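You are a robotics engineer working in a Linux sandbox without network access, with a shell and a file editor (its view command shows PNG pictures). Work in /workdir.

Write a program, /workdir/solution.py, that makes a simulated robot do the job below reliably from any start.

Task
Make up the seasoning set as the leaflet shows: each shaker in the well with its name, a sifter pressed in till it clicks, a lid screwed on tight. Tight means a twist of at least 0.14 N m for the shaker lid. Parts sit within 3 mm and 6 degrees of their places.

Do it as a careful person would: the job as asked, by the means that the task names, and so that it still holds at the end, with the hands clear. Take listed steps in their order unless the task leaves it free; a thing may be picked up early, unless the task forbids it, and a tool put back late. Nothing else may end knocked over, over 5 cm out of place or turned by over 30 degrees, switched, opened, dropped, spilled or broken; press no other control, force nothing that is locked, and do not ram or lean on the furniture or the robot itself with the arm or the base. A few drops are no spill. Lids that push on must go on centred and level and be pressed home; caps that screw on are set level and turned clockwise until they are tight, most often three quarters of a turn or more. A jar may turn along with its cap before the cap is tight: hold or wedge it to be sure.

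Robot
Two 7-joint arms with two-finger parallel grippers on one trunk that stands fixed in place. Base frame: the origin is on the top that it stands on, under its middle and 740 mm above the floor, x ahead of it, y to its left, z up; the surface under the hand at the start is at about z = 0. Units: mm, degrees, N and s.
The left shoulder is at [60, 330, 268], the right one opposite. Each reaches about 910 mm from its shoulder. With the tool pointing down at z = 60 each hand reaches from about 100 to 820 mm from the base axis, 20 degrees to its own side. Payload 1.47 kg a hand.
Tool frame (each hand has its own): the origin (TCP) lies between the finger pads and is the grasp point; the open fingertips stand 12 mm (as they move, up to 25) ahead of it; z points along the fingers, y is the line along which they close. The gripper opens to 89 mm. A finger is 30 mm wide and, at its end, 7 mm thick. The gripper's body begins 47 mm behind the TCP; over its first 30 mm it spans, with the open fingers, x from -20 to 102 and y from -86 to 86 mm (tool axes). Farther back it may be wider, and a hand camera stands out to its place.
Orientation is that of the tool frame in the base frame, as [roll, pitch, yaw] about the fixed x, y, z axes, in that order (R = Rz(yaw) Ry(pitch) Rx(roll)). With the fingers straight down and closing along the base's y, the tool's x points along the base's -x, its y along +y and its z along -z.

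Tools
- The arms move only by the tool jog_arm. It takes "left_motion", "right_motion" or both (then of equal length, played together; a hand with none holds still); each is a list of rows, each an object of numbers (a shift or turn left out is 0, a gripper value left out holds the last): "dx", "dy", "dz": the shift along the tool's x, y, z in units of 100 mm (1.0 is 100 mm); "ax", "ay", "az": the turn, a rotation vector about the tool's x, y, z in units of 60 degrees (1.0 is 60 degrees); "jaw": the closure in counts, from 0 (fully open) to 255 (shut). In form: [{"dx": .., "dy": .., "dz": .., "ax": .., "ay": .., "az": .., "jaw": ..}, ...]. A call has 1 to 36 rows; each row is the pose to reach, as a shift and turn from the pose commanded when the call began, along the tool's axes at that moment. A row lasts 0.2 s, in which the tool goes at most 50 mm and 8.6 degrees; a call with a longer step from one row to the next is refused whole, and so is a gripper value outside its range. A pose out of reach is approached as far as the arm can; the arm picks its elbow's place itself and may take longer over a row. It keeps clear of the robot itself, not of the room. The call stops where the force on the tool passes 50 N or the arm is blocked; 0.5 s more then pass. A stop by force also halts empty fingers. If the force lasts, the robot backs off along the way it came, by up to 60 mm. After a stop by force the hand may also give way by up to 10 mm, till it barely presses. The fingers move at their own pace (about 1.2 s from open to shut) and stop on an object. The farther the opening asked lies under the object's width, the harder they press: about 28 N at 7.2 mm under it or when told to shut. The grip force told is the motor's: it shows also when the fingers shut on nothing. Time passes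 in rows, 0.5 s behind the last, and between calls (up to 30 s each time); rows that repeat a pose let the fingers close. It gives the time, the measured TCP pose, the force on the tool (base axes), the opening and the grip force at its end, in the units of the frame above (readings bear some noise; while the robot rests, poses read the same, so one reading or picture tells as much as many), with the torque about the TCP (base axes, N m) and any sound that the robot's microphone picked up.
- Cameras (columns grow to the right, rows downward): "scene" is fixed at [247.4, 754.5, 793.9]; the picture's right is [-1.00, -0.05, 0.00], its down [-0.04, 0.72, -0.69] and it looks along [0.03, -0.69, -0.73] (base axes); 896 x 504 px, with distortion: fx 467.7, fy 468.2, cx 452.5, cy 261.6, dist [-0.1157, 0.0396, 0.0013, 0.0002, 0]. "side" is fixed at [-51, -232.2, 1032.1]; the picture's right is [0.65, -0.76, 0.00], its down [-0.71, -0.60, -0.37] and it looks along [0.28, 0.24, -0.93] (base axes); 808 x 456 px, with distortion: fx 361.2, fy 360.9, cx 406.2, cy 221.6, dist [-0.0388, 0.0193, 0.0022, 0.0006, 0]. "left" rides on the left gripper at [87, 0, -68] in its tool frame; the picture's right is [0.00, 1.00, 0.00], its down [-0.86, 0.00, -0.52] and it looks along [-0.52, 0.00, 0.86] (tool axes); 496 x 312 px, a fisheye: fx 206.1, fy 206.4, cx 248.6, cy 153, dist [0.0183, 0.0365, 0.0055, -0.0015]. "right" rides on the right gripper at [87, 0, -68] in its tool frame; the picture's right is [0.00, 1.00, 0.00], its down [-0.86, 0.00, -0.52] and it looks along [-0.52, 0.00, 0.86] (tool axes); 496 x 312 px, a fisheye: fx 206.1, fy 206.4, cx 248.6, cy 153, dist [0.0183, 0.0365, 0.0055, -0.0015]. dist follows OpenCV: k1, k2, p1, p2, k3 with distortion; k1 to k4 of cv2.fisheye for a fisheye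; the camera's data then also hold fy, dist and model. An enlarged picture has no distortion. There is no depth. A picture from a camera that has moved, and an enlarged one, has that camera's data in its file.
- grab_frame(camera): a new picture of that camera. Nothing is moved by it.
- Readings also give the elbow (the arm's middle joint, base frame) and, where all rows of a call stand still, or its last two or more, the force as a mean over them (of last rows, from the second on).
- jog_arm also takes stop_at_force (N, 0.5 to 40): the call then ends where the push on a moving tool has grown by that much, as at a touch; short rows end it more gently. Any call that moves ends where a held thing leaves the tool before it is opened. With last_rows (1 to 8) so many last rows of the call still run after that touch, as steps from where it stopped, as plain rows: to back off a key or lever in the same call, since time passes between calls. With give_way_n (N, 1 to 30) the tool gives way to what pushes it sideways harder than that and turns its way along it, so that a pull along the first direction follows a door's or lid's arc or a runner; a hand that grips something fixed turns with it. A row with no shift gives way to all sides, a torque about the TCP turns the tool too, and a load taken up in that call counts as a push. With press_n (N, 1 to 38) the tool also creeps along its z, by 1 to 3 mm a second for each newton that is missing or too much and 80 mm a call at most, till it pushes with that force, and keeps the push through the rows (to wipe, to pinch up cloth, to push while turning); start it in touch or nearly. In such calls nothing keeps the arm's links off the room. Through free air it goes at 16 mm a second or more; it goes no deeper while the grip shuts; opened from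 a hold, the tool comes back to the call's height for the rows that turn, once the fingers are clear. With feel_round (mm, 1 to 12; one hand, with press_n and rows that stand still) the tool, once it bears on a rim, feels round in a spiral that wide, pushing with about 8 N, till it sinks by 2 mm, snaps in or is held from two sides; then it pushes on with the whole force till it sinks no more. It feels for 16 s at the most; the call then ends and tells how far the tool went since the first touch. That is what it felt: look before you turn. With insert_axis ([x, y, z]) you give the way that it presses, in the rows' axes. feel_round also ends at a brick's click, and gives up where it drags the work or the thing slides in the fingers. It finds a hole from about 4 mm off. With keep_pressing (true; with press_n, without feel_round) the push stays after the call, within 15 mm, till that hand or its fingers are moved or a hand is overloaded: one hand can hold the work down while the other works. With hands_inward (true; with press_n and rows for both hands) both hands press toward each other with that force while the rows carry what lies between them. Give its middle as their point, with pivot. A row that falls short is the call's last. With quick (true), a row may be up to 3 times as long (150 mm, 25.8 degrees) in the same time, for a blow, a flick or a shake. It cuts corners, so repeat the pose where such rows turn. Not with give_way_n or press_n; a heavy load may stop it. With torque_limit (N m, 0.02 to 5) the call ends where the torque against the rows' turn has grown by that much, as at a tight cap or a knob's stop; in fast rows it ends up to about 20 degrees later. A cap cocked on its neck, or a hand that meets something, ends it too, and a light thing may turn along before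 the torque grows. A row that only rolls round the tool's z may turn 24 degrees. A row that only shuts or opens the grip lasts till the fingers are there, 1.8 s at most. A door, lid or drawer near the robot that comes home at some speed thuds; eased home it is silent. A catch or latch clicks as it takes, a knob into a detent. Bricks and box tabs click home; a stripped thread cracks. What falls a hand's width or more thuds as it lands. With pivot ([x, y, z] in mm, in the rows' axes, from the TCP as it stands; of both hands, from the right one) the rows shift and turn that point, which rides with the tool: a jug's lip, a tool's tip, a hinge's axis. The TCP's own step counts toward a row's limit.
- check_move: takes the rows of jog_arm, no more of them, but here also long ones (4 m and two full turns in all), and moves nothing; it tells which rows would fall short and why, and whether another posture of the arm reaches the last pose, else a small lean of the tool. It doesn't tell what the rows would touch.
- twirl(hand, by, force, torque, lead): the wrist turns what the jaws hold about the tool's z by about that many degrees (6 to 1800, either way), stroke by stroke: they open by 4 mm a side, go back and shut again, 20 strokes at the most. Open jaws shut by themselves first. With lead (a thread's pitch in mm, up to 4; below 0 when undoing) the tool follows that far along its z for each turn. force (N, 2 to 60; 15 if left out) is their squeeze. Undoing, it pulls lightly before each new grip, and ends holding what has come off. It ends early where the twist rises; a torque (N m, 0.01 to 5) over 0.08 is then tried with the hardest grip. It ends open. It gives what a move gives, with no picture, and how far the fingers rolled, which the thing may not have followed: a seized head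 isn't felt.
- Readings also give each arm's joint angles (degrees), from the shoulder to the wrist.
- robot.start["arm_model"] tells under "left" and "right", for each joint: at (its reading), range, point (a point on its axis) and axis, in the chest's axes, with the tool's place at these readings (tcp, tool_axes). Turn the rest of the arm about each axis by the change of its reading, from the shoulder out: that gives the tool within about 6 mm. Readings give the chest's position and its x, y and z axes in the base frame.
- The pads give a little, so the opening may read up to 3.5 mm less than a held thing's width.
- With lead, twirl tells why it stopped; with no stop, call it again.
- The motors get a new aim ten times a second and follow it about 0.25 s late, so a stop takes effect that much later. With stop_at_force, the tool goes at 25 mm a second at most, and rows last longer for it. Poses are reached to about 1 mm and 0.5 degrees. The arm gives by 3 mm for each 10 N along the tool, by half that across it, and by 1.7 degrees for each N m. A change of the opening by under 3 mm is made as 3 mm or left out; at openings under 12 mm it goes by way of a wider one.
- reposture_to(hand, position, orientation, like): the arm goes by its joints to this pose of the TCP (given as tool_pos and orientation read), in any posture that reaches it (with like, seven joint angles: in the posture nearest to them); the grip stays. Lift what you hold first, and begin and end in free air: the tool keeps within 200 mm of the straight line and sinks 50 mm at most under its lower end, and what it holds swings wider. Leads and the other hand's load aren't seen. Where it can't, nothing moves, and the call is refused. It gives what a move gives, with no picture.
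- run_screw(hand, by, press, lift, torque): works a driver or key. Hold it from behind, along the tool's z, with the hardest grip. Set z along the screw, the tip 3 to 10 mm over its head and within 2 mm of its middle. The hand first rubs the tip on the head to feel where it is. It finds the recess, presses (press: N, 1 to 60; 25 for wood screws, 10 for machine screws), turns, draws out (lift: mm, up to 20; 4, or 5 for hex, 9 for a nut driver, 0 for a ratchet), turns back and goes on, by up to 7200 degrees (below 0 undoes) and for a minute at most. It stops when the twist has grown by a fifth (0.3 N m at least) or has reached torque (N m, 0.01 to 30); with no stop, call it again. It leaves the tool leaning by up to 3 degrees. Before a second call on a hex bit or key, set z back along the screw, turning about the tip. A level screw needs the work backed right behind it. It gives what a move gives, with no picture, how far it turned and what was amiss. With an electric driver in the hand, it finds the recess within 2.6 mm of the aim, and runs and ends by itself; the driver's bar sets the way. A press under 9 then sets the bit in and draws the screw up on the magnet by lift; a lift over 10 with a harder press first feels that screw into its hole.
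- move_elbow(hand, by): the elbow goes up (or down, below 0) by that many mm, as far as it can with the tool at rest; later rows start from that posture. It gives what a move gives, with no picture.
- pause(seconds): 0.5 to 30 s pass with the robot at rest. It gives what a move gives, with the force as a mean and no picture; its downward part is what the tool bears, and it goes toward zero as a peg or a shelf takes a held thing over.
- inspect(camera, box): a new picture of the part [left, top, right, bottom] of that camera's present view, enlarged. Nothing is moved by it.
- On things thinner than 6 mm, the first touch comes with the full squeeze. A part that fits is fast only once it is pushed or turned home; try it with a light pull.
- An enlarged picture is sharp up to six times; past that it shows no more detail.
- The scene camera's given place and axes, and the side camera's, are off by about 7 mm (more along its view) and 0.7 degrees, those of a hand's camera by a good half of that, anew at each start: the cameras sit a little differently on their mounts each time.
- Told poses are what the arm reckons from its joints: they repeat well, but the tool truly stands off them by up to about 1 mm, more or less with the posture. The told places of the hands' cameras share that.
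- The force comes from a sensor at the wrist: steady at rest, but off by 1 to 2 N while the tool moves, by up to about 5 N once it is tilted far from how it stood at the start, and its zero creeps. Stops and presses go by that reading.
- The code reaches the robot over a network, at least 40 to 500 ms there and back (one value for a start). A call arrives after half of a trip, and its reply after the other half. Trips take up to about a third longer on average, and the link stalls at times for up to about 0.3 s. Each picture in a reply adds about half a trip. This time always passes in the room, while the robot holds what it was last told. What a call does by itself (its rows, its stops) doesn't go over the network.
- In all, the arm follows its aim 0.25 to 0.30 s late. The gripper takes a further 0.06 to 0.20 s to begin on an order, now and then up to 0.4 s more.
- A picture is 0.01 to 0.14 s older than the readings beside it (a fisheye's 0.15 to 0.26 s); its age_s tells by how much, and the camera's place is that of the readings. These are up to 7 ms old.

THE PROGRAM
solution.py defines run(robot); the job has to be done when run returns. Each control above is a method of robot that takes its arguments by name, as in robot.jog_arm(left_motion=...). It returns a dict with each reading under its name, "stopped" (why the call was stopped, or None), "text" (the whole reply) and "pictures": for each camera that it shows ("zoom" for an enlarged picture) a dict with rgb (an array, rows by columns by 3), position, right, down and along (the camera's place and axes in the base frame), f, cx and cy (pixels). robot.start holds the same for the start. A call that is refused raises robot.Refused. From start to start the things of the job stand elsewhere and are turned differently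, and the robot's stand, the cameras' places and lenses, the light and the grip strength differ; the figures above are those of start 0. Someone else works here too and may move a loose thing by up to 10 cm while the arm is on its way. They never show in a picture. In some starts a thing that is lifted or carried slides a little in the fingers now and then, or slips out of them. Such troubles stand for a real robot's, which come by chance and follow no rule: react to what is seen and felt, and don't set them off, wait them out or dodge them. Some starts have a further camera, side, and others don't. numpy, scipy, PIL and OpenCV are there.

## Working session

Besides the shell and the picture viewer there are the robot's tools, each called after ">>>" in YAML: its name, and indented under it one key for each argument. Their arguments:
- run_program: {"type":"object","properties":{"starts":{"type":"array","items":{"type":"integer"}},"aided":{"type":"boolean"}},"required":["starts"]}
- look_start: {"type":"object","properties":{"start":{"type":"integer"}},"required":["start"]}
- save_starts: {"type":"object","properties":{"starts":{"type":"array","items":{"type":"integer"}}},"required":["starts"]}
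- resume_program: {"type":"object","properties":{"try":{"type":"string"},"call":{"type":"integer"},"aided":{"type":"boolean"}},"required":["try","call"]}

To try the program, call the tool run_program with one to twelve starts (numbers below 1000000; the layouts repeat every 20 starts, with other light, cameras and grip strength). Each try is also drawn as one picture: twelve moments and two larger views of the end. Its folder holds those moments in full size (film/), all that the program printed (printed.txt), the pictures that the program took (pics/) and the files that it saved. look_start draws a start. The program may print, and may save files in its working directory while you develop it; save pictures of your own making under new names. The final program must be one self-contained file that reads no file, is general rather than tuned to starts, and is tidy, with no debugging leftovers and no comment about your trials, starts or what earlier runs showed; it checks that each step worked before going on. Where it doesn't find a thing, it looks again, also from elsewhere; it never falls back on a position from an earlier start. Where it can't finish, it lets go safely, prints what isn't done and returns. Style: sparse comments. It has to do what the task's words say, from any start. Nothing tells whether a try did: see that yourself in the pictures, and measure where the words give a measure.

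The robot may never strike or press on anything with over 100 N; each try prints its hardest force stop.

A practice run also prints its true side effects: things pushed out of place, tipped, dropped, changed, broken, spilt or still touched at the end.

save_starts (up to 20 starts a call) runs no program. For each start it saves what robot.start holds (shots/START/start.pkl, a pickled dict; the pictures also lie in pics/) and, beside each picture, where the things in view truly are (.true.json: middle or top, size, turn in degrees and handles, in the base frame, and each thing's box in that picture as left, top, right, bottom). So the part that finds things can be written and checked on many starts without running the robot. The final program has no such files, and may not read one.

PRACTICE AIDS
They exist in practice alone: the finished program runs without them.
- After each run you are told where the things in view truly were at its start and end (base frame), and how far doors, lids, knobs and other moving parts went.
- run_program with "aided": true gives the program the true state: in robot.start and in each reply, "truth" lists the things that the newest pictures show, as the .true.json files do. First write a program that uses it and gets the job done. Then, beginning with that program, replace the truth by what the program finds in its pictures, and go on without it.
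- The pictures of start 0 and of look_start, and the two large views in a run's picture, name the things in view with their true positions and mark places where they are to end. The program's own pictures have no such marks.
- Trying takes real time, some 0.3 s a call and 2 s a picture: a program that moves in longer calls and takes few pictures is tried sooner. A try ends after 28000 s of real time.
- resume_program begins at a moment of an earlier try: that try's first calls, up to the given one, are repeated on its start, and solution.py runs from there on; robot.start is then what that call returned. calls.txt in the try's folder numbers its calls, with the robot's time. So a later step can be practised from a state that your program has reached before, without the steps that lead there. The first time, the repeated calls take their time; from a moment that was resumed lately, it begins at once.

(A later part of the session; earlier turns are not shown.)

```bash
cd /workdir/runs/019_start1; ls; grep -v "^  lid \|^  sifter \|^  shaker " printed.txt | cut -c1-230 | head -130
```

```text
calls.txt
film
film.png
log.pkl
pics
printed.txt
solution.py
#110 t130 cpu43.4 survey: {'garlic': 0, 'paprika': 1, 'basil': 2, 'pepper': 3} [-2.7 -0.4 -4.2  0.  -0.2  0.2] [-1.5  4.1  5.8 -0.4 -0.2 -0.3]
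  block [259.9 155.1  15. ] tilt 0.0 yaw -97.1 s0.00 m0.94
  leaflet [501.9 159.  132.3] tilt 27.0 yaw -89.7 s1.09 m0.45
  doubts 
#122 t176 cpu0.9 examine: left pepper [277.6 357.8  46.6] tilt 0.0 yaw 16.3 s0.00 m0.87 | truth pepper shaker d=[ 0.6 -1.2  0.6] tilt 0 yaw 16.0
#131 t190 cpu0.0 take: left p [277.3 357.6  67.7] head 16 slant 0 w 42.0 seen m0.88 load [ 0.3 -0.  21.4] lean [0. 0.]
#137 t197 cpu0.4 gauge_load: load [ 0.2  0.9 26.6] lean [-0.1  0.1] | truth pepper shaker d=[ 0.6 -0.5  0.9] tilt 0 yaw -7.0
#138 t197 cpu0.1 gauge_seat: pepper [259.6  40.9  46. ] head -7
   felt down to [259.7  40.7  63.1] short of goal [ 0.1 -0.1 20.1] F [-0.3, -0.4, -0.9]  | truth pepper shaker d=[ 0.7 -0.3  0.1] tilt 0 yaw -7.0
#144 t207 cpu0.0 done: pepper shaker
#154 t220 cpu0.8 examine: left paprika [275.9 479.9  46.1] tilt 0.0 yaw 4.5 s0.00 m0.91 | truth paprika shaker d=[-0.1 -1.1  0.1] tilt 0 yaw 95.0
#162 t234 cpu0.0 take: left p [276.1 479.9  68.2] head 4 slant 0 w 42.0 seen m0.89 load [-0.  -0.  22.1] lean [0. 0.]
#169 t244 cpu0.3 gauge_load: load [-1.4 -0.3 21.1] lean [ 0.  -0.1] | truth paprika shaker d=[ 0.2 -0.   0.8] tilt 0 yaw -97.0
#170 t244 cpu0.1 gauge_seat: paprika [277.8 190.   46. ] head 173
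   felt down to [277.9 190.5  47.1] short of goal [0.1 0.4 4.2] F [0.3, -0.8, 0.0]  | truth paprika shaker d=[ 0.9 -0.5  1.1] tilt 0 yaw -97.0
#177 t256 cpu0.0 done: paprika shaker
#186 t268 cpu0.9 examine: left garlic [340.9 501.3  46.3] tilt 0.0 yaw 66.5 s0.00 m0.86 | truth garlic shaker d=[-0.1 -0.7  0.3] tilt 0 yaw -113.0
#194 t284 cpu0.0 take: left p [341.4 501.8  67.9] head 67 slant 0 w 42.0 seen m0.87 load [-0.4 -0.  21.5] lean [0. 0.]
DROP shaker [299.9 293.3 118.9] 0.22360670692763843
   !! _drop/grip jog_arm the garlic has slipped out of the fingers
the garlic has slipped out of the fingers
#205 t299 cpu2.1 seek: shaker swept False
the shaker is not where it was thought to be
the shaker is not where it was thought to be
#240 t353 cpu0.9 examine: left basil [397.5 395.5  21.5] tilt 90.0 yaw -78.0 s1.16 m0.98 | truth basil shaker d=[ 0.5 -0.5  0.5] tilt 90 yaw -76.0
the basil has been moved
the shaker is not where it was thought to be
#257 t378 cpu1.8 seek: shaker swept False
#265 t392 cpu0.9 examine: left basil [474.1 449.2  21. ] tilt 90.4 yaw -149.6 s1.01 m0.84 | truth basil shaker d=[-0.9 -0.8  0. ] tilt 90 yaw -76.0
#272 t404 cpu0.0 take: left p [478.9 450.3  31.9] head 14 slant 20 w 42.0 seen m0.98 load [-8.7 -0.   8.3] lean [ -0. 110.]
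#282 t423 cpu0.2 put_down: basil [424.5 464.4  21. ] tilt 90.0 yaw 90.0 s0.00 m0.00 slant 20
#332 t478 cpu12.4 seek: shaker swept True
#344 t506 cpu1.1 examine: left garlic [300.8 292.8  66.6] tilt 0.0 yaw 74.5 s0.00 m0.84 | truth garlic shaker d=[-0.2 -1.2  0.6] tilt 0 yaw -105.0
#353 t523 cpu0.0 take: left p [301.5 292.5  88.9] head 75 slant 0 w 42.0 seen m0.77 load [ 0.2 -0.  22.3] lean [0. 0.]
#359 t534 cpu0.4 gauge_load: load [-0.1 -0.6 22. ] lean [-0.2 -0.1] | truth garlic shaker d=[ 0.9 -0.3  1. ] tilt 0 yaw -7.0
#360 t534 cpu0.1 gauge_seat: garlic [286.9 264.3  46. ] head 173
   felt down to [286.9 264.1  46.9] short of goal [-0.  -0.2  3.9] F [-0.7, -0.5, 1.1]  | truth garlic shaker d=[ 0.9 -0.9  0.9] tilt 0 yaw -7.0
#370 t550 cpu0.0 done: garlic shaker
#380 t563 cpu1.1 examine: left basil [425.4 463.2  21.7] tilt 90.0 yaw 16.5 s1.18 m0.94 | truth basil shaker d=[ 0.4 -0.8  0.7] tilt 90 yaw 180.0
#392 t583 cpu0.0 take: left p [425.6 458.5  32.8] head -90 slant 20 w 42.0 seen m0.73 load [-0.9  0.  11.9] lean [ 0. 70.]
#403 t600 cpu0.5 put_down: basil [424.8 464.8  36. ] tilt 0.0 yaw -90.0 s0.00 m0.00 slant 68
#413 t613 cpu0.9 examine: left basil [425.3 464.1  36.5] tilt 0.0 yaw 0.1 s0.00 m0.92 | truth basil shaker d=[ 0.3 -0.9  0.5] tilt 0 yaw -180.0
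#420 t626 cpu0.0 take: left p [425.7 463.7  59.1] head 0 slant 0 w 42.0 seen m0.91 load [-0.5 -0.  22.6] lean [0. 0.]
#428 t636 cpu0.2 gauge_load: load [-1.4 -0.6 22.1] lean [ 0.1 -0.4] | truth basil shaker d=[ 0.6 -0.3  0.8] tilt 0 yaw -7.0
#429 t636 cpu0.1 gauge_seat: basil [268.5 115.5  46. ] head 173
   felt down to [268.4 116.   46.8] short of goal [-0.1  0.5  3.8] F [-0.9, -0.2, 1.6]  | truth basil shaker d=[ 0.4 -0.   0.8] tilt 0 yaw -7.0
#434 t646 cpu0.0 done: basil shaker
   !! _flip/fetch/examine/look_round/look/go/travel reposture_to reposture_to was refused: it found no way there; nothing moved
#447 t670 cpu5.1 examine: left sifter [  43.5 -217.2    5.8] tilt 0.0 yaw 37.5 s0.00 m0.89 | truth sifter d=[ 1.5 -0.2 -0.2] tilt 0 yaw -22.0
there is no pose for it
#456 t684 cpu1.6 examine: left sifter [203.5 -93.4  16. ] tilt 0.0 yaw 29.9 s0.00 m0.85 | truth sifter d=[ 0.5 -0.4  0. ] tilt 0 yaw 90.0
#464 t696 cpu0.0 take: left p [203.5 -93.8  39.6] head 30 slant 0 w 33.6 seen m0.89 load [ 0.3 -0.  23.3] lean [0. 0.]
#472 t709 cpu0.4 gauge_load: load [-0.1 -0.6 23.1] lean [ 0.  -0.1] | truth sifter d=[ 0.5 -0.7  0.9] tilt 0 yaw -112.0
#473 t709 cpu0.1 gauge_seat: garlic [286.6 264.3  80.5] head -172
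   felt down to [286.9 264.7  83. ] short of goal [0.2 0.4 5.5] F [-0.8, -0.8, 1.3]  | truth sifter d=[ 0.9 -0.3  1. ] tilt 0 yaw -112.0
   #486 insert/press_sifter jog_arm [288.1 263.8 110. ] w 0.0  ['heard: snap']
the garlic sifter did not click
the sifter is not where it was thought to be
#505 t758 cpu6.0 seek: sifter swept False
the sifter is not where it was thought to be
the lid is not where it was thought to be
the lid is not where it was thought to be
#588 t870 cpu50.9 seek: sifter swept True
#597 t912 cpu2.0 examine: right lid [ 558.  -427.4   23. ] tilt 105.6 yaw -14.0 s0.88 m0.67 | truth shaker lid d=[ 186.  -235.4    3. ] tilt 0 yaw 44.0
what might have been a sifter is a lid
#603 t920 cpu2.5 examine: right lid [ 558.1 -430.1   21.2] tilt 79.9 yaw -58.2 s0.78 m0.72 | truth shaker lid d=[ 186.1 -238.1    1.2] tilt 0 yaw 44.0
what might have been a sifter is a lid
the lid is not where it was thought to be
the lid is not where it was thought to be
the lid is not where it was thought to be
#662 t1017 cpu1.8 examine: left sifter [ 275.8 -165.3   16.2] tilt 0.0 yaw 29.9 s0.00 m0.88 | truth sifter d=[ 0.8 -0.3  0.2] tilt 0 yaw 90.0
#671 t1036 cpu0.0 take: left p [ 276.1 -165.8   40.1] head 30 slant 0 w 33.6 seen m0.91 load [ 0.1 -0.  23.6] lean [0. 0.]
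#678 t1047 cpu0.4 gauge_load: load [-0.8 -0.5 23.6] lean [0.2 0.2] | truth sifter d=[ 0.8 -0.1  1. ] tilt 0 yaw -112.0
the place for the garlic sifter was not where it had been
#690 t1064 cpu0.4 gauge_load: load [-0.5 -0.4 23.4] lean [0.3 0.2] | truth sifter d=[-0.  -0.6  1.5] tilt 0 yaw -112.0
the place for the garlic sifter was not where it had been
#702 t1080 cpu0.4 gauge_load: load [-0.7 -1.  23.9] lean [0.2 0.2] | truth sifter d=[ 1.  -0.8  0.9] tilt 0 yaw -126.0
the place for the garlic sifter was not where it had been
#714 t1096 cpu0.4 gauge_load: load [-0.8 -0.6 23.8] lean [0.  0.1] | truth sifter d=[ 0.6 -0.8  1.3] tilt 0 yaw -142.0
#715 t1096 cpu0.1 gauge_seat: paprika [278.  190.3  80.5] head 172
   felt down to [279.  191.   87.3] short of goal [ 0.7 -0.4  9.8] F [-1.5, -1.3, 0.8]  | truth sifter d=[ 1.  -0.   1.3] tilt 0 yaw -143.0
the sifter did not go in
#737 t1131 cpu0.3 put_down: sifter [394.8 450.1   5.5] tilt 0.0 yaw -164.2 s0.00 m0.00 slant 0
#788 t1186 cpu48.6 seek: sifter swept True
the lid is not where it was thought to be
the lid is not where it was thought to be
the lid is not where it was thought to be
the lid is not where it was thought to be
the lid is not where it was thought to be
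#855 t1317 cpu1.3 examine: left sifter [ 299.8 -104.4   16.5] tilt 0.0 yaw 25.0 s0.00 m0.86 | truth sifter d=[ 0.8 -0.4  0.5] tilt 0 yaw 85.0
#862 t1329 cpu0.0 take: left p [ 300.2 -103.9   40.1] head 25 slant 0 w 33.6 seen m0.91 load [-0.3  0.  23.4] lean [0. 0.]
#870 t1338 cpu0.5 gauge_load: load [-0.3  0.7 23.3] lean [ 0.2 -0.1] | truth sifter d=[ 0.4 -0.6  1.2] tilt 0 yaw 68.0
#871 t1338 cpu0.1 gauge_seat: paprika [278.  190.1  80.5] head 8
   felt down to [278.7 189.8  87.1] short of goal [ 0.6 -0.3  9.6] F [-2.3, -0.5, 1.1]  | truth sifter d=[ 0.7 -0.2  1.1] tilt 0 yaw 68.0
the sifter did not go in
#882 t1356 cpu0.3 gauge_load: load [-1.4 -0.9 26.1] lean [-0.1 -0.4] | truth sifter d=[ 0.9 -0.5  0.9] tilt 0 yaw -83.0
#883 t1356 cpu0.1 gauge_seat: paprika [278.  190.2  80.5] head -157
   felt down to [277.7 190.4  86.5] short of goal [-0.2  0.1  9. ] F [-1.6, -0.7, 1.2]  | truth sifter d=[ 0.7 -0.6  0.5] tilt 0 yaw -83.0
   #900 insert/press_sifter jog_arm [279.5 189.7 110.2] w 0.0  ['heard: snap']
#900 t1379 cpu0.0 done: paprika sifter
#951 t1434 cpu45.2 seek: sifter swept True
the lid is not where it was thought to be
the lid is not where it was thought to be
the lid is not where it was thought to be
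the lid is not where it was thought to be
the lid is not where it was thought to be
#1016 t1566 cpu1.3 examine: left sifter [394.9 450.3   6.4] tilt 0.0 yaw 15.7 s0.00 m0.86 | truth sifter d=[-0.1 -0.7  0.4] tilt 0 yaw -164.0
#1024 t1580 cpu0.0 take: left p [394.8 450.   31. ] head 16 slant 0 w 33.6 seen m0.92 load [ 0.2 -0.  24.4] lean [0. 0.]
#1032 t1590 cpu0.3 gauge_load: load [ 0.4  1.  24.2] lean [0.1 0.1] | truth sifter d=[ 0.1 -0.7  0.9] tilt 0 yaw 173.0
#1033 t1590 cpu0.1 gauge_seat: basil [268.1 115.5  80.5] head -7
   felt down to [268.3 115.1  82.9] short of goal [ 0.2 -0.4  5.4] F [-2.2, -0.5, 1.1]  | truth sifter d=[ 0.3 -0.9  0.9] tilt 0 yaw 173.0
   #1044 insert/press_sifter jog_arm [269.5 114.4 110.1] w 0.0  ['heard: snap']
#1044 t1606 cpu0.0 done: basil sifter
#1095 t1660 cpu43.6 seek: sifter swept True
the sifter is not where it was thought to be
#1112 t1713 cpu2.4 examine: right lid [ 593.8 -465.    24.2] tilt 42.3 yaw 44.1 s0.75 m0.64 | truth shaker lid d=[ 221.8 -273.     4.2] tilt 0 yaw 44.0
what might have been a sifter is a lid
the lid is not where it was thought to be
the lid is not where it was thought to be
the lid is not where it was thought to be
   #1164 fetch/examine/look_round/look/go/travel reposture_to [ 150.1 -233.5  340.8] w 88.8 stopped (right hand): the arm was blocked (forearm on something outside); the commanded pose is now the measured one ['the right forearm l
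   !! fetch/examine/look_round/look/go/travel reposture_to reposture_to was refused: it found no way there; nothing moved
   #1168 fetch/examine/look_round/look/go/travel reposture_to [ 114.3 -213.   348. ] w 88.8 stopped (right hand): the arm was blocked (forearm on something outside); the commanded pose is now the measured one ['the right forearm l
   !! fetch/examine/look_round/look/go/travel reposture_to reposture_to was refused: it found no way there; nothing moved
   !! fetch/examine/look_round/look/go/travel reposture_to reposture_to was refused: it found no way there; nothing moved
   #1175 fetch/examine/look_round/look/go/travel reposture_to [  73.5 -180.1  375.1] w 88.8 stopped (right hand): the arm was blocked (forearm on something outside); the commanded pose is now the measured one ['the right forearm l
   #1176 fetch/examine/look_round/look/go/travel/rest pause [  73.3 -180.2  374.7] w 88.8  ['the right forearm leant on something, up to 19 N']
   !! fetch/examine/look_round/look/go/travel reposture_to reposture_to was refused: it found no way there; nothing moved
   #1178 fetch/examine/look_round/look/go/travel reposture_to [ 108.  -181.4  255.6] w 88.8  ['the right forearm leant on something, up to 20 N']
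   !! fetch/examine/look_round/look/go/travel reposture_to reposture_to was refused: it found no way there; nothing moved
```

```bash
cd /workdir/runs/019_start5; grep -v "^  lid \|^  sifter \|^  shaker " printed.txt | cut -c1-200 | grep -v "gauge_\|felt down" | head -90
```

```text
#109 t137 cpu41.8 survey: {'garlic': 0, 'paprika': 1, 'basil': 2, 'pepper': 3} [-1.8  3.9 -7.8 -0.  -0.3  0.3] [ 1.3  4.2 -2.1  0.1 -0.2 -0. ]
  block [323.8 191.7  15. ] tilt 0.0 yaw -92.2 s0.00 m0.95
  leaflet [540.7 257.9 132.3] tilt 27.0 yaw -86.1 s1.11 m0.47
  doubts lid [514.3  52.8  17.4] tilt 89.4 yaw -8.2 s0.46 m0.33; lid [299.  149.5  47.8] tilt 89.1 yaw 39.8 s0.36 m0.28
#121 t184 cpu0.8 examine: left garlic [367.  577.3  46.3] tilt 0.0 yaw 19.4 s0.00 m0.85 | truth garlic shaker d=[-0.   1.3  0.3] tilt 0 yaw 110.0
#129 t199 cpu0.0 take: left p [367.3 576.9  67.7] head 19 slant 0 w 42.0 seen m0.88 load [-0.3  0.  21.4] lean [0. 0.]
#147 t223 cpu0.0 done: garlic shaker
#155 t234 cpu0.8 examine: left basil [363.2 438.9  46.6] tilt 0.0 yaw 0.2 s0.00 m0.85 | truth basil shaker d=[0.2 0.9 0.6] tilt 0 yaw -89.0
#162 t247 cpu0.0 take: left p [363.5 439.1  69.3] head 0 slant 0 w 42.0 seen m0.90 load [-0.3  0.  22.7] lean [0. 0.]
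#175 t266 cpu0.0 done: basil shaker
#184 t279 cpu1.2 examine: left pepper [293.8 460.2  46.8] tilt 0.0 yaw 27.9 s0.00 m0.90 | truth pepper shaker d=[-0.2  1.2  0.8] tilt 0 yaw 118.0
#192 t294 cpu0.0 take: left p [293.  460.4  67.2] head -62 slant 0 w 42.0 seen m0.90 load [ 0.5 -0.  20.6] lean [0. 0.]
DROP shaker [306.7 226.9 119.6] 0.1414213203376504
   !! _drop/grip jog_arm the pepper has slipped out of the fingers
the pepper has slipped out of the fingers
#206 t315 cpu2.3 seek: shaker swept False
a shaker's label is not readable
#221 t338 cpu0.8 examine: left paprika [283.7 526.6  46.5] tilt 0.0 yaw 75.2 s0.00 m0.84 | truth paprika shaker d=[-0.3  0.6  0.5] tilt 0 yaw 76.0
#230 t354 cpu0.0 take: left p [284.9 526.5  68.3] head 75 slant 0 w 42.0 seen m0.88 load [-0.2 -0.  21.8] lean [0. 0.]
#246 t379 cpu0.0 done: paprika shaker
#261 t403 cpu1.1 examine: right pepper [287.4 218.8  66. ] tilt 0.0 yaw 57.5 s0.00 m0.89 | truth pepper shaker d=[ 0.4 -1.2 -0. ] tilt 0 yaw 148.0
#277 t429 cpu0.0 take: left p [282.6 212.5  90.3] head 58 slant 30 w 42.0 seen m0.56 load [-5.1 -0.  25.5] lean [ 0. 30.]
#287 t446 cpu0.3 put_down: pepper [350.8 434.4  46. ] tilt 0.0 yaw 120.0 s0.00 m0.00 slant 30
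#294 t456 cpu0.9 examine: left pepper [350.1 435.5  46.3] tilt 0.0 yaw 29.7 s0.00 m0.86 | truth pepper shaker d=[0.1 0.5 0.3] tilt 0 yaw -150.0
#302 t471 cpu0.0 take: left p [350.5 435.2  68.4] head 30 slant 0 w 42.0 seen m0.90 load [ 0. -0. 22.] lean [0. 0.]
#316 t494 cpu0.0 done: pepper shaker
#329 t513 cpu1.5 examine: right sifter [ 427.8 -169.9   16.4] tilt 0.0 yaw 11.0 s0.00 m0.91 | truth sifter d=[ 0.8 -0.9  0.4] tilt 0 yaw -169.0
there is no pose for it
#342 t536 cpu1.3 examine: left sifter [324.8 -32.2  16.7] tilt 0.0 yaw 49.1 s0.00 m0.84 | truth sifter d=[-0.2  0.8  0.7] tilt 0 yaw -71.0
#350 t551 cpu0.0 take: left p [325.  -32.5  41. ] head 49 slant 0 w 33.7 seen m0.90 load [-0.   0.  24.1] lean [0. 0.]
   #371 insert/press_sifter jog_arm [340.1 305.6 110.1] w 0.0  ['heard: snap']
the garlic sifter did not click
the sifter is not where it was thought to be
#388 t605 cpu8.1 seek: sifter swept False
the lid is not where it was thought to be
the lid is not where it was thought to be
the lid is not where it was thought to be
#471 t724 cpu59.4 seek: sifter swept True
the lid is not where it was thought to be
the lid is not where it was thought to be
the lid is not where it was thought to be
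the lid is not where it was thought to be
#521 t833 cpu1.6 examine: left sifter [218.   73.4   6.1] tilt 0.0 yaw 22.1 s0.00 m0.87 | truth sifter d=[-0.   0.4  0.1] tilt 0 yaw -38.0
#528 t846 cpu0.0 take: left p [217.9  74.   30.4] head -23 slant 0 w 32.5 seen m0.88 load [ 0.3  0.  24. ] lean [0. 0.]
the place for the garlic sifter was not where it had been
the place for the garlic sifter was not where it had been
the place for the garlic sifter was not where it had been
the sifter did not go in
#591 t929 cpu0.2 put_down: sifter [350.3 435.   15.5] tilt 0.0 yaw 14.7 s0.00 m0.00 slant 0
#640 t983 cpu58.3 seek: sifter swept True
#649 t1026 cpu2.0 examine: right lid [ 612.6 -417.3   16.4] tilt 105.9 yaw -13.3 s0.73 m0.64 | truth shaker lid d=[ 293.6 -199.3   -3.6] tilt 0 yaw 161.0
what might have been a sifter is a lid
the lid is not where it was thought to be
the lid is not where it was thought to be
the lid is not where it was thought to be
the lid is not where it was thought to be
#710 t1122 cpu1.5 examine: left sifter [350.6 435.3  16.5] tilt 0.0 yaw 14.8 s0.00 m0.84 | truth sifter d=[0.6 0.3 0.5] tilt 0 yaw -45.0
#718 t1137 cpu0.0 take: left p [350.1 434.7  41.3] head 15 slant 0 w 33.7 seen m0.90 load [ 0.3 -0.  24.6] lean [0. 0.]
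   #741 insert/press_sifter jog_arm [338.4 229.3 110.3] w 0.0  ['heard: snap']
#741 t1170 cpu0.0 done: paprika sifter
#793 t1229 cpu52.3 seek: sifter swept True
the lid is not where it was thought to be
the lid is not where it was thought to be
the lid is not where it was thought to be
#836 t1327 cpu1.6 examine: right sifter [ 427.9 -169.7   16.4] tilt 0.0 yaw 11.0 s0.00 m0.86 | truth sifter d=[ 0.9 -0.7  0.4] tilt 0 yaw -169.0
#843 t1340 cpu0.0 take: right p [ 427.7 -169.8   40.6] head -4 slant 0 w 32.5 seen m0.92 load [ 0.1  0.  24.1] lean [0. 0.]
   #868 insert/press_sifter jog_arm [335.7 156.3 110.4] w 0.0  ['heard: snap']
#868 t1376 cpu0.0 done: basil sifter
#926 t1448 cpu53.0 seek: sifter swept True
the lid is not where it was thought to be
#944 t1506 cpu1.5 examine: right sifter [ 115.3 -217.4    6.2] tilt 0.0 yaw 4.4 s0.00 m0.89 | truth sifter d=[ 1.3 -1.4  0.2] tilt 0 yaw -176.0
   !! fetch/go/travel reposture_to reposture_to was refused: it found no way there; nothing moved
   !! fetch/go/travel reposture_to reposture_to was refused: it found no way there; nothing moved
   !! fetch/go/travel reposture_to reposture_to was refused: it found no way there; nothing moved
   !! fetch/go/travel reposture_to reposture_to was refused: it found no way there; nothing moved
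   !! fetch/go/travel reposture_to reposture_to was refused: it found no way there; nothing moved
   !! fetch/go/travel reposture_to reposture_to was refused: it found no way there; nothing moved
   !! fetch/go/travel reposture_to reposture_to was refused: it found no way there; nothing moved
   !! fetch/go/travel reposture_to reposture_to was refused: it found no way there; nothing moved
   !! fetch/go/travel reposture_to reposture_to was refused: it found no way there; nothing moved
the fingers did not get round the sifter
#994 t1575 cpu2.6 examine: left sifter [ 114.5 -216.     5.9] tilt 0.0 yaw 4.2 s0.00 m0.89 | truth sifter d=[ 0.5  0.  -0.1] tilt 0 yaw -176.0
   !! fetch/go/travel reposture_to reposture_to was refused: it found no way there; nothing moved
   !! fetch/go/travel reposture_to reposture_to was refused: it found no way there; nothing moved
   !! fetch/go/travel reposture_to reposture_to was refused: it found no way there; nothing moved
   !! fetch/go/travel reposture_to reposture_to was refused: it found no way there; nothing moved
   !! fetch/go/travel reposture_to reposture_to was refused: it found no way there; nothing moved
   !! fetch/go/travel reposture_to reposture_to was refused: it found no way there; nothing moved
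   !! fetch/go/travel reposture_to reposture_to was refused: it found no way there; nothing moved
   !! fetch/go/travel reposture_to reposture_to was refused: it found no way there; nothing moved
```

```bash
cd /workdir/dev; wc -l p*.py; cat p0_geom.py p1_arm.py
```

```text
  192 p0_geom.py
  267 p1_arm.py
   60 p2_view.py
  213 p3_fit.py
  229 p4_find.py
  165 p5_plan.py
  493 p6_job.py
 1619 total
"""Makes up the seasoning set: shakers into their wells, sifters pressed in, lids screwed on."""
import functools
import heapq
import itertools
import re
from collections import namedtuple

import cv2
import numpy as np
from scipy.optimize import linear_sum_assignment
from scipy.spatial.transform import Rotation

UP = np.array([0.0, 0.0, 1.0])
FLIP = np.diag([1.0, -1.0, -1.0])
SPICES = ('garlic', 'paprika', 'basil', 'pepper')

# Sizes in mm. A thing's frame has its origin in the middle and z along its axis.
SIZE = {'shaker': (42, 42, 72), 'sifter': (34, 34, 11), 'lid': (42, 42, 20), 'neck': (34, 34, 0), 'block': (304, 96, 30),
        'leaflet': (420, 4, 297), 'lid board': (220, 220, 10), 'shaker board': (190, 190, 10)}
ROUND = ('sifter', 'lid', 'post')
WELL_X, WELL_Y, WELL_WIDTH, WELL_FLOOR = (-112.5, -37.5, 37.5, 112.5), 12.0, 44.0, 10.0
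BOARD_TOP = 10.0
LEAFLET_LEAN = 27.0
NECK_WIDTH, NECK_TOP = 34.0, WELL_FLOOR + 72
SIFTER_TOP = NECK_TOP + 4
LID_TOP = NECK_TOP + 8
THREAD_PITCH, LID_TORQUE = 4.0, 0.25

CAMERA_AT = np.array([87.0, 0.0, -68.0])
CAMERA_AXES = np.array([[0, 1, 0], [-0.8557, 0, -0.5175], [-0.5175, 0, 0.8557]])
OPEN = 89.0
CLEARANCE = 16.0


class Trouble(Exception):
    """A step did not work out."""


class Slipped(Trouble):
    """A held thing has left the fingers."""

    def __init__(self, part):
        super().__init__(f'the {part.name} has slipped out of the fingers')
        self.part = part


# ---------------------------------------------------------------- geometry

def rv(degrees):
    return Rotation.from_rotvec(degrees, degrees=True).as_matrix()


def rotvec(R):
    return Rotation.from_matrix(R).as_rotvec(degrees=True)


def ry(a):
    c, s = np.cos(a), np.sin(a)
    o = np.zeros_like(c)
    return np.stack([c, o, s, o, o + 1, o, -s, o, c], -1).reshape(np.shape(c) + (3, 3))


def rz(a):
    c, s = np.cos(a), np.sin(a)
    o = np.zeros_like(c)
    return np.stack([c, -s, o, s, c, o, o, o, o + 1], -1).reshape(np.shape(c) + (3, 3))


def yawed(degrees):
    return rz(np.radians(degrees))


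def wrap(angle, period=360):
    return (angle + period / 2) % period - period / 2


def unit(v):
    return v / (np.linalg.norm(v, axis=-1, keepdims=True) + 1e-12)


def bearing(v):
    return np.degrees(np.arctan2(v[1], v[0]))


def at_height(p, z):
    return np.array([p[0], p[1], z], float)


def lean_of(axis):
    """The rotation vector that takes the vertical to an axis."""
    across = np.cross(UP, axis)
    return unit(across) * np.degrees(np.arctan2(np.linalg.norm(across), axis[2]))


def facing(heading, pitch=0.0):
    """Fingers down, the camera's side toward heading; pitch swings the fingers to that side."""
    return yawed(heading) @ FLIP @ ry(np.radians(pitch))


def heading_and_lean(R):
    lean = lean_of(-R[:, 2])
    return bearing(rv(-lean) @ R[:, 0]), lean


def lattice(low, high, step):
    """Points on the faces of a box."""
    ticks = [np.linspace(a, b, int(np.ceil(abs(b - a) / step)) + 1) for a, b in zip(low, high)]
    points = np.stack(np.meshgrid(*ticks, indexing='ij'), -1).reshape(-1, 3)
    return points[(np.isclose(points, low) | np.isclose(points, high)).any(1)]


class Thing:
    def __init__(self, kind, p, R=np.eye(3), size=None, name=None):
        self.kind, self.name = kind, name or kind
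        self.p, self.R = np.array(p, float), np.array(R, float)
        self.half = np.array(SIZE[kind] if size is None else size, float) / 2
        self.score = self.match = 0.0

    def moved(self, p, R=None):
        return Thing(self.kind, p, self.R if R is None else R, 2 * self.half, self.name)

    def place(self, points):
        return np.asarray(points, float) @ self.R.T + self.p

    def outline(self, margin=0.0, step=14):
        """Points on the thing's surface, or a margin outside it."""
        points = lattice(-self.half - margin, self.half + margin, step)
        if self.kind in ROUND:
            points[:, :2] = unit(points[:, :2]) * np.abs(points[:, :2]).max(1, keepdims=True)
        return self.place(points)

    @property
    def tilt(self):
        return np.degrees(np.arccos(np.clip(self.R[2, 2], -1, 1)))

    @property
    def yaw(self):
        return bearing(self.R[:, 0])

    def distance(self, points):
        """Signed distance of points from the thing."""
        local = (points - self.p) @ self.R
        if self.kind in ROUND:
            return box_distance(np.stack([np.hypot(local[..., 0], local[..., 1]), local[..., 2]], -1), self.half[1:])
        return box_distance(local, self.half)

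    def hides(self, points, eye):
        """Whether the thing's box lies between the eye and each point."""
        start, way = (eye - self.p) @ self.R, (points - eye) @ self.R
        way = np.where(np.abs(way) < 1e-6, 1e-6, way)
        a, b = (-self.half - start) / way, (self.half - start) / way
        enter, leave = np.minimum(a, b).max(-1), np.maximum(a, b).min(-1)
        return (enter < leave) & (enter < 0.99) & (leave > 0)


TABLE = Thing('table', (300, 0, -50), size=(3000, 3000, 100))


def box_distance(local, half):
    out = np.abs(local) - half
    return np.linalg.norm(np.maximum(out, 0), axis=-1) + np.minimum(out.max(-1), 0)


def tip_reach(width):
    """How far the fingertips stand ahead of the TCP: the fingers swing on 55 mm links."""
    return np.sqrt(55 ** 2 - (width / 2 - 9) ** 2) - 30


def finger_boxes(width):
    y, z = width / 2, tip_reach(width)
    boxes = [((-15, y, z - 9), (15, y + 7, z)), ((-15, y, z - 42), (15, y + 13.5, z - 9)),
             ((-15, y, z - 58), (15, y + 22, z - 42)), ((-15, y, z - 90), (15, y + 43, z - 58))]
    return boxes + [((a[0], -b[1], a[2]), (b[0], -a[1], b[2])) for a, b in boxes]


HAND_BODY = np.vstack([lattice(*box, 22) for box in (
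    ((-22, -52, -77), (22, 52, -47)), ((-42, -55, -150), (42, 55, -77)), ((-68, -25, -170), (-42, 25, -95)),
    ((66, -20, -92), (104, 20, -47)), ((42, -10, -125), (66, 10, -75)), ((-48, -48, -290), (48, 48, -150)))])


@functools.lru_cache(64)
def hand_points(width):
    return np.vstack([HAND_BODY] + [lattice(*box, 8 if box[1][2] > 0 else 16) for box in finger_boxes(width)])


def gap(points, obstacles):
    """The least distance of some points from a list of things."""
    low, high = points.min(0), points.max(0)
    near = [t for t in obstacles if (np.maximum(low - t.p, t.p - high) < np.abs(t.R) @ t.half + 40).all()]
    return min([40.0] + [t.distance(points).min() for t in near])


# ---------------------------------------------------------------- arms

class Chain:
    """Closed-form kinematics of one arm, from the model that the robot tells."""

    def __init__(self, model, chest):
        points = np.array(model['point'] + [model['tcp']], float)
        axes = np.array(model['axis'], float)
        for j, angle in enumerate(model['at']):
            back = rv(-angle * axes[j] / np.linalg.norm(axes[j]))
            points[j + 1:] = (points[j + 1:] - points[j]) @ back.T + points[j]
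            axes[j + 1:] = axes[j + 1:] @ back.T
        self.sign = np.sign(axes[:, 1] + axes[:, 2])
        self.limits = np.array(model['range'], float)
        self.shoulder = points[0] + chest
        self.upper, self.fore, self.hand = np.diff(points[[0, 3, 5, 7]], axis=0) * [1, 0, 1]

    def postures(self, p, R):
        """All postures (degrees) that reach a pose, with the points that outline their elbows."""
        q7 = np.radians(np.arange(-174.0, 175, 2))
        R6 = R @ np.diag([-1.0, -1, 1]) @ rz(-q7)
        reach = p - R6 @ self.hand - self.shoulder
        a, b = np.linalg.norm(self.upper), np.linalg.norm(self.fore)
        with np.errstate(invalid='ignore'):
            bend = np.arccos(((reach ** 2).sum(1) - a * a - b * b) / (2 * a * b))
            q4 = bend + np.arctan2(*self.upper[::2]) - np.arctan2(*self.fore[::2])
            v = ry(-q4) @ self.upper + self.fore
            u = np.einsum('nji,nj->ni', R6, reach)
            q5 = np.arcsin(-u[:, 1] / v[:, 0])
        q4, q7, u, v, R6 = (np.concatenate([x, x]) for x in (q4, q7, u, v, R6))
        q5 = np.r_[q5, np.pi - q5]
        q6 = np.arctan2(v[:, 0] * np.cos(q5), v[:, 2]) - np.arctan2(u[:, 0], u[:, 2])
        R4 = R6 @ ry(-q6) @ rz(-q5)
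        R3 = R4 @ ry(-q4)
        q1 = np.arctan2(R3[:, 1, 2], R3[:, 0, 2])
        q2 = np.arccos(np.clip(R3[:, 2, 2], -1, 1))
        q3 = np.arctan2(R3[:, 2, 1], -R3[:, 2, 0])
        q = np.degrees(np.c_[q1, q2, q3, q4, q5, q6, q7])
        q = np.r_[q, q * [1, -1, 1, 1, 1, 1, 1] + [180, 0, 180, 0, 0, 0, 0]] * self.sign
        q[:, [0, 2, 4, 5]] = wrap(q[:, [0, 2, 4, 5]])
        elbow = self.shoulder + R3 @ self.upper
        outline = np.stack([elbow, elbow - R3[:, :, 0] * self.upper[0], elbow + R4[:, :, 0] * self.fore[0]], 1)
        outline = np.r_[outline, outline]
        ok = ((q > self.limits[:, 0]) & (q < self.limits[:, 1])).all(1)
        return q[ok], outline[ok]

    def rated(self, p, R):
        """Postures for a pose and their costs: elbow up and clear of the side wall, joints off their ends."""
        q, outline = self.postures(p, R)
        margin = np.minimum(q - self.limits[:, 0], self.limits[:, 1] - q)
        margin[:, 3] = 2 * np.minimum(q[:, 3] - 30, margin[:, 3])
        sideways = np.abs((outline[:, 0] - self.shoulder) @ unit(np.cross(UP, p - self.shoulder)))
        outward = -outline[:, :, 1].min(1) - 330
        cost = ((np.clip(30 - margin, 0, None) ** 2).sum(1) / 100 + (sideways / 130) ** 2
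                + (q[:, 2] / 120) ** 2 + (q[:, 4] / 120) ** 2 + (np.clip(outward - 45, 0, None) / 15) ** 2)
        ok = (outline[:, 0, 2] > 290) & (outward < 85) & (margin.min(1) > 4) & (np.abs(q[:, 4]) < 120)
        return q[ok], cost[ok]

    def strain(self, p, R):
        crossing = max(-p[1] * np.sign(self.shoulder[1]) - 130, 0) / 25
        return min(self.rated(p, R)[1], default=np.inf) + crossing

    def easiest(self, p, R):
        q, cost = self.rated(p, R)
        return q[cost.argmin()]

    def roll(self, q):
        """How far the hand is rolled clockwise from having its camera outward."""
        return self.sign[6] * q[6]

    def follow(self, poses, start=None):
        """The cheapest smooth run of postures through some poses, and its cost."""
        layers = [] if start is None else [(np.array([start]), np.zeros(1), None)]
        for p, R in poses:
            q, cost = self.rated(p, R)
            if not len(q):
                return None, np.inf
            came = None
            if layers:
                before, spent, _ = layers[-1]
                change = q[:, None] - before
                total = spent + (change ** 2) @ [0.3, 1, 0.3, 1, 1, 1, 0.2] / 40 ** 2
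                total += ((change[..., 0] + change[..., 2]) / 40) ** 2
                came = total.argmin(1)
                cost = cost + total.min(1)
            layers.append((q, cost, came))
        index, run = layers[-1][1].argmin(), []
        for q, _, came in layers[::-1][:len(poses)]:
            run.append(q[index])
            index = came[index] if came is not None else 0
        return run[::-1], layers[-1][1].min()


class Arm:
    def __init__(self, robot, side, readings):
        self.robot, self.side, self.readings = robot, side, readings
        self.chain = Chain(robot.start['arm_model'][side], np.array(robot.start['chest position']))
        self.lens = robot.start['pictures'][side]
        self.mount = np.zeros(6)
        self.load = None  # the held thing, in the tool's frame
        self.gripped = 0.0  # the opening at which it was taken
        self.faults = 0  # tries that have failed with this grip; infinite if it is of no use
        self.heard = ''

    @property
    def p(self):
        return np.array(self.readings[self.side + '_tool_pos'], float)

    @property
    def R(self):
        return Rotation.from_euler('xyz', self.readings[self.side + '_orientation'], degrees=True).as_matrix()

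    @property
    def joints(self):
        return np.array(self.readings[self.side + '_joint angles'], float)

    @property
    def width(self):
        return self.readings[self.side + '_gripper_width']

    @property
    def held(self):
        return self.load.moved(self.p + self.R @ self.load.p, self.R @ self.load.R)

    def call(self, control, **arguments):
        try:
            reply = getattr(self.robot, control)(**arguments)
        except self.robot.Refused as refusal:
            raise Trouble(f'{control} was refused: {refusal}')
        self.readings.update(reply)
        self.heard += ' '.join(re.findall('heard:.*', reply['text']))
        if self.load is None:
            return reply
        if 'left the tool' in (reply['stopped'] or ''):
            self.rest()
        if self.width < 0.65 * self.gripped:
            lost, self.load = self.held, None
            raise Slipped(lost)
        if self.load.kind == 'shaker' and self.width < NECK_WIDTH + 4 and self.faults < np.inf:
            self.load.p -= 32 * self.load.R[:, 2]
            self.faults = np.inf
            raise Trouble(f'the {self.load.name} hangs by its neck')
        return reply

    def jog(self, rows, **options):
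        return self.call('jog_arm', **{self.side + '_motion': rows}, **options)

    def line(self, p, R, step, **options):
        shift, turn = self.R.T @ (p - self.p), rotvec(self.R.T @ R)
        count = int(np.clip(np.ceil(max(np.linalg.norm(shift) / step, np.linalg.norm(turn) / 6)), 1, 36))
        whole = np.r_[shift / 100, turn / 60]
        return self.jog([dict(zip(('dx', 'dy', 'dz', 'ax', 'ay', 'az'), (whole * (i + 1) / count).tolist()))
                         for i in range(count)], **options)

    def glide(self, p, R=None):
        """A straight move through free air."""
        R = self.R if R is None else R
        for _ in range(2):
            stopped = self.line(p, R, 14)['stopped']
            if stopped:
                raise Trouble(stopped)
            if np.linalg.norm(self.p - p) < 4:
                return
        raise Trouble(f'the {self.side} arm fell short')

    def feel(self, p, force, step=2.0):
        """A slow straight move that ends at a touch; tells whether it did."""
        return bool(self.line(p, self.R, step, stop_at_force=force)['stopped'])

    def settle(self, p, R, slack=0.25):
        """Works off the last millimetre."""
        for k in range(10):
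            miss, turn = p - self.p, rotvec(R @ self.R.T)
            if max(np.linalg.norm(miss * (1, 1, 0.3)), 0.6 * np.linalg.norm(turn)) < slack + 0.06 * k:
                break
            self.line(self.p + 0.6 * miss, rv(0.6 * turn) @ self.R, 5)

    def grip(self, width):
        self.jog([{'jaw': float(np.clip(255 * (1 - width / OPEN), 0, 255))}])

    def release(self):
        self.load = None
        self.grip(self.width + 11)

    def rest(self):
        self.call('pause', seconds=0.5)

    def shape(self):
        return np.vstack([hand_points(self.width)] + ([] if self.load is None else [self.load.outline()]))

    def route(self, p, R, height, arc, haste):
        """Poses from here to a goal: up, across at a height (straight, or round the shoulder), down."""
        shoulder = self.chain.shoulder
        (a0, lean0), (a1, lean1) = heading_and_lean(self.R), heading_and_lean(R)
        out0, out1 = (self.p - shoulder)[:2], (p - shoulder)[:2]
        b0, b1 = bearing(out0), bearing(out1)
        guess0, guess1 = b0 - self.chain.roll(self.joints), b1 - self.chain.roll(self.chain.easiest(p, R))
        a0, a1 = guess0 + wrap(a0 - guess0), guess1 + wrap(a1 - guess1)
        z0, z1 = max(height, self.p[2]), max(height, p[2])
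        turns = max(abs(a1 - a0) / 100, np.linalg.norm(lean1 - lean0) / 20) * (1 + abs(haste))
        count = int(np.ceil(max(np.linalg.norm(out1 - out0) / 130, abs(b1 - b0) / 25, turns, abs(z1 - z0) / 130, 1)))
        poses = [(at_height(self.p, z0), self.R)] if z0 > self.p[2] + 3 else []
        for t in np.arange(1, count + 1) / count:
            out, turned_by = out0 + t * (out1 - out0), np.clip(t + haste * min(t, 1 - t), 0, 1)
            if arc:
                radius = (1 - t) * np.linalg.norm(out0) + t * np.linalg.norm(out1)
                out = yawed(b0 + t * (b1 - b0))[:2, 0] * radius
            poses.append((at_height(shoulder[:2] + out, z0 + t * (z1 - z0)),
                          rv(lean0 + turned_by * (lean1 - lean0)) @ facing(a0 + turned_by * (a1 - a0))))
        return poses + [(p, R)] * int(z1 > p[2] + 1)

    def clears(self, poses, obstacles):
        """Whether a route keeps its distance; near its ends it only has to come no closer than they are."""
        shape, poses = self.shape(), [(self.p, self.R)] + poses
        ends = [(p, min(gap(shape @ R.T + p, obstacles) - 1, CLEARANCE)) for p, R in (poses[0], poses[-1])]
        for (p0, R0), (p1, R1) in zip(poses, poses[1:]):
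            turn = rotvec(R0.T @ R1)
            for t in np.arange(1, 7) / 6:
                p = p0 + t * (p1 - p0)
                needed = min(least + np.linalg.norm((p - end)[:2]) / 5 for end, least in ends)
                if gap(shape @ (R0 @ rv(t * turn)).T + p, obstacles) < min(needed, CLEARANCE):
                    return False
        return True

    def travel(self, p, R, obstacles, onward=()):
        """Goes to a pose through free air, arriving in a posture that suits the poses to follow."""
        p = np.array(p, float)
        if self.chain.strain(p, R) == np.inf:
            raise Trouble(f'the {self.side} arm cannot reach {p.round()}')
        lowest, ways = min(self.p[2], p[2]), []
        for height in [lowest] + [z for z in (110, 140, 175, 220, 270, 330) if z > lowest + 10]:
            for haste, arc in itertools.product((0, 1, -1), (True, False)):
                if haste and ways:
                    break
                poses = self.route(p, R, height, arc, haste)
                if self.clears(poses, obstacles):
                    run, cost = self.chain.follow(poses + list(onward), self.joints)
                    ways += [] if run is None else [(cost / len(run) + height / 30, poses, run)]
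            if any(way[0] < height / 30 + 2.5 for way in ways):
                break
        if not ways:
            raise Trouble(f'the {self.side} arm finds no way to {p.round()}')
        for (point, frame), q in zip(*min(ways, key=lambda way: way[0])[1:]):
            angles = Rotation.from_matrix(frame).as_euler('xyz', degrees=True)
            reply = self.call('reposture_to', hand=self.side, position=point.tolist(),
                              orientation=angles.tolist(), like=q.tolist())
            if reply['stopped']:
                self.rest()
                raise Trouble(reply['stopped'])
        self.rest()

    def picture(self, points):
        """An enlarged picture that takes in some points."""
        rays = (points - self.p - self.R @ CAMERA_AT) @ self.R @ CAMERA_AXES.T
        angle = np.arctan2(np.hypot(rays[:, 0], rays[:, 1]), rays[:, 2])[:, None]
        bent = angle * np.polyval([*self.lens['dist'][::-1], 1], angle ** 2)
        pixels = (self.lens['cx'], self.lens['cy']) + self.lens['f'] * bent * unit(rays[:, :2])
        box = np.clip(np.r_[pixels.min(0), pixels.max(0)], 0, np.tile(self.lens['rgb'].shape[1::-1], 2))
        if min(box[2:] - box[:2]) < 15:
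            raise Trouble(f'the place is out of the {self.side} camera\'s view')
        return self.zoom(box)

    def zoom(self, box):
        reply = self.call('inspect', camera=self.side, box=[int(v) for v in box])
        return View(reply['pictures']['zoom'], self, self.width)
```

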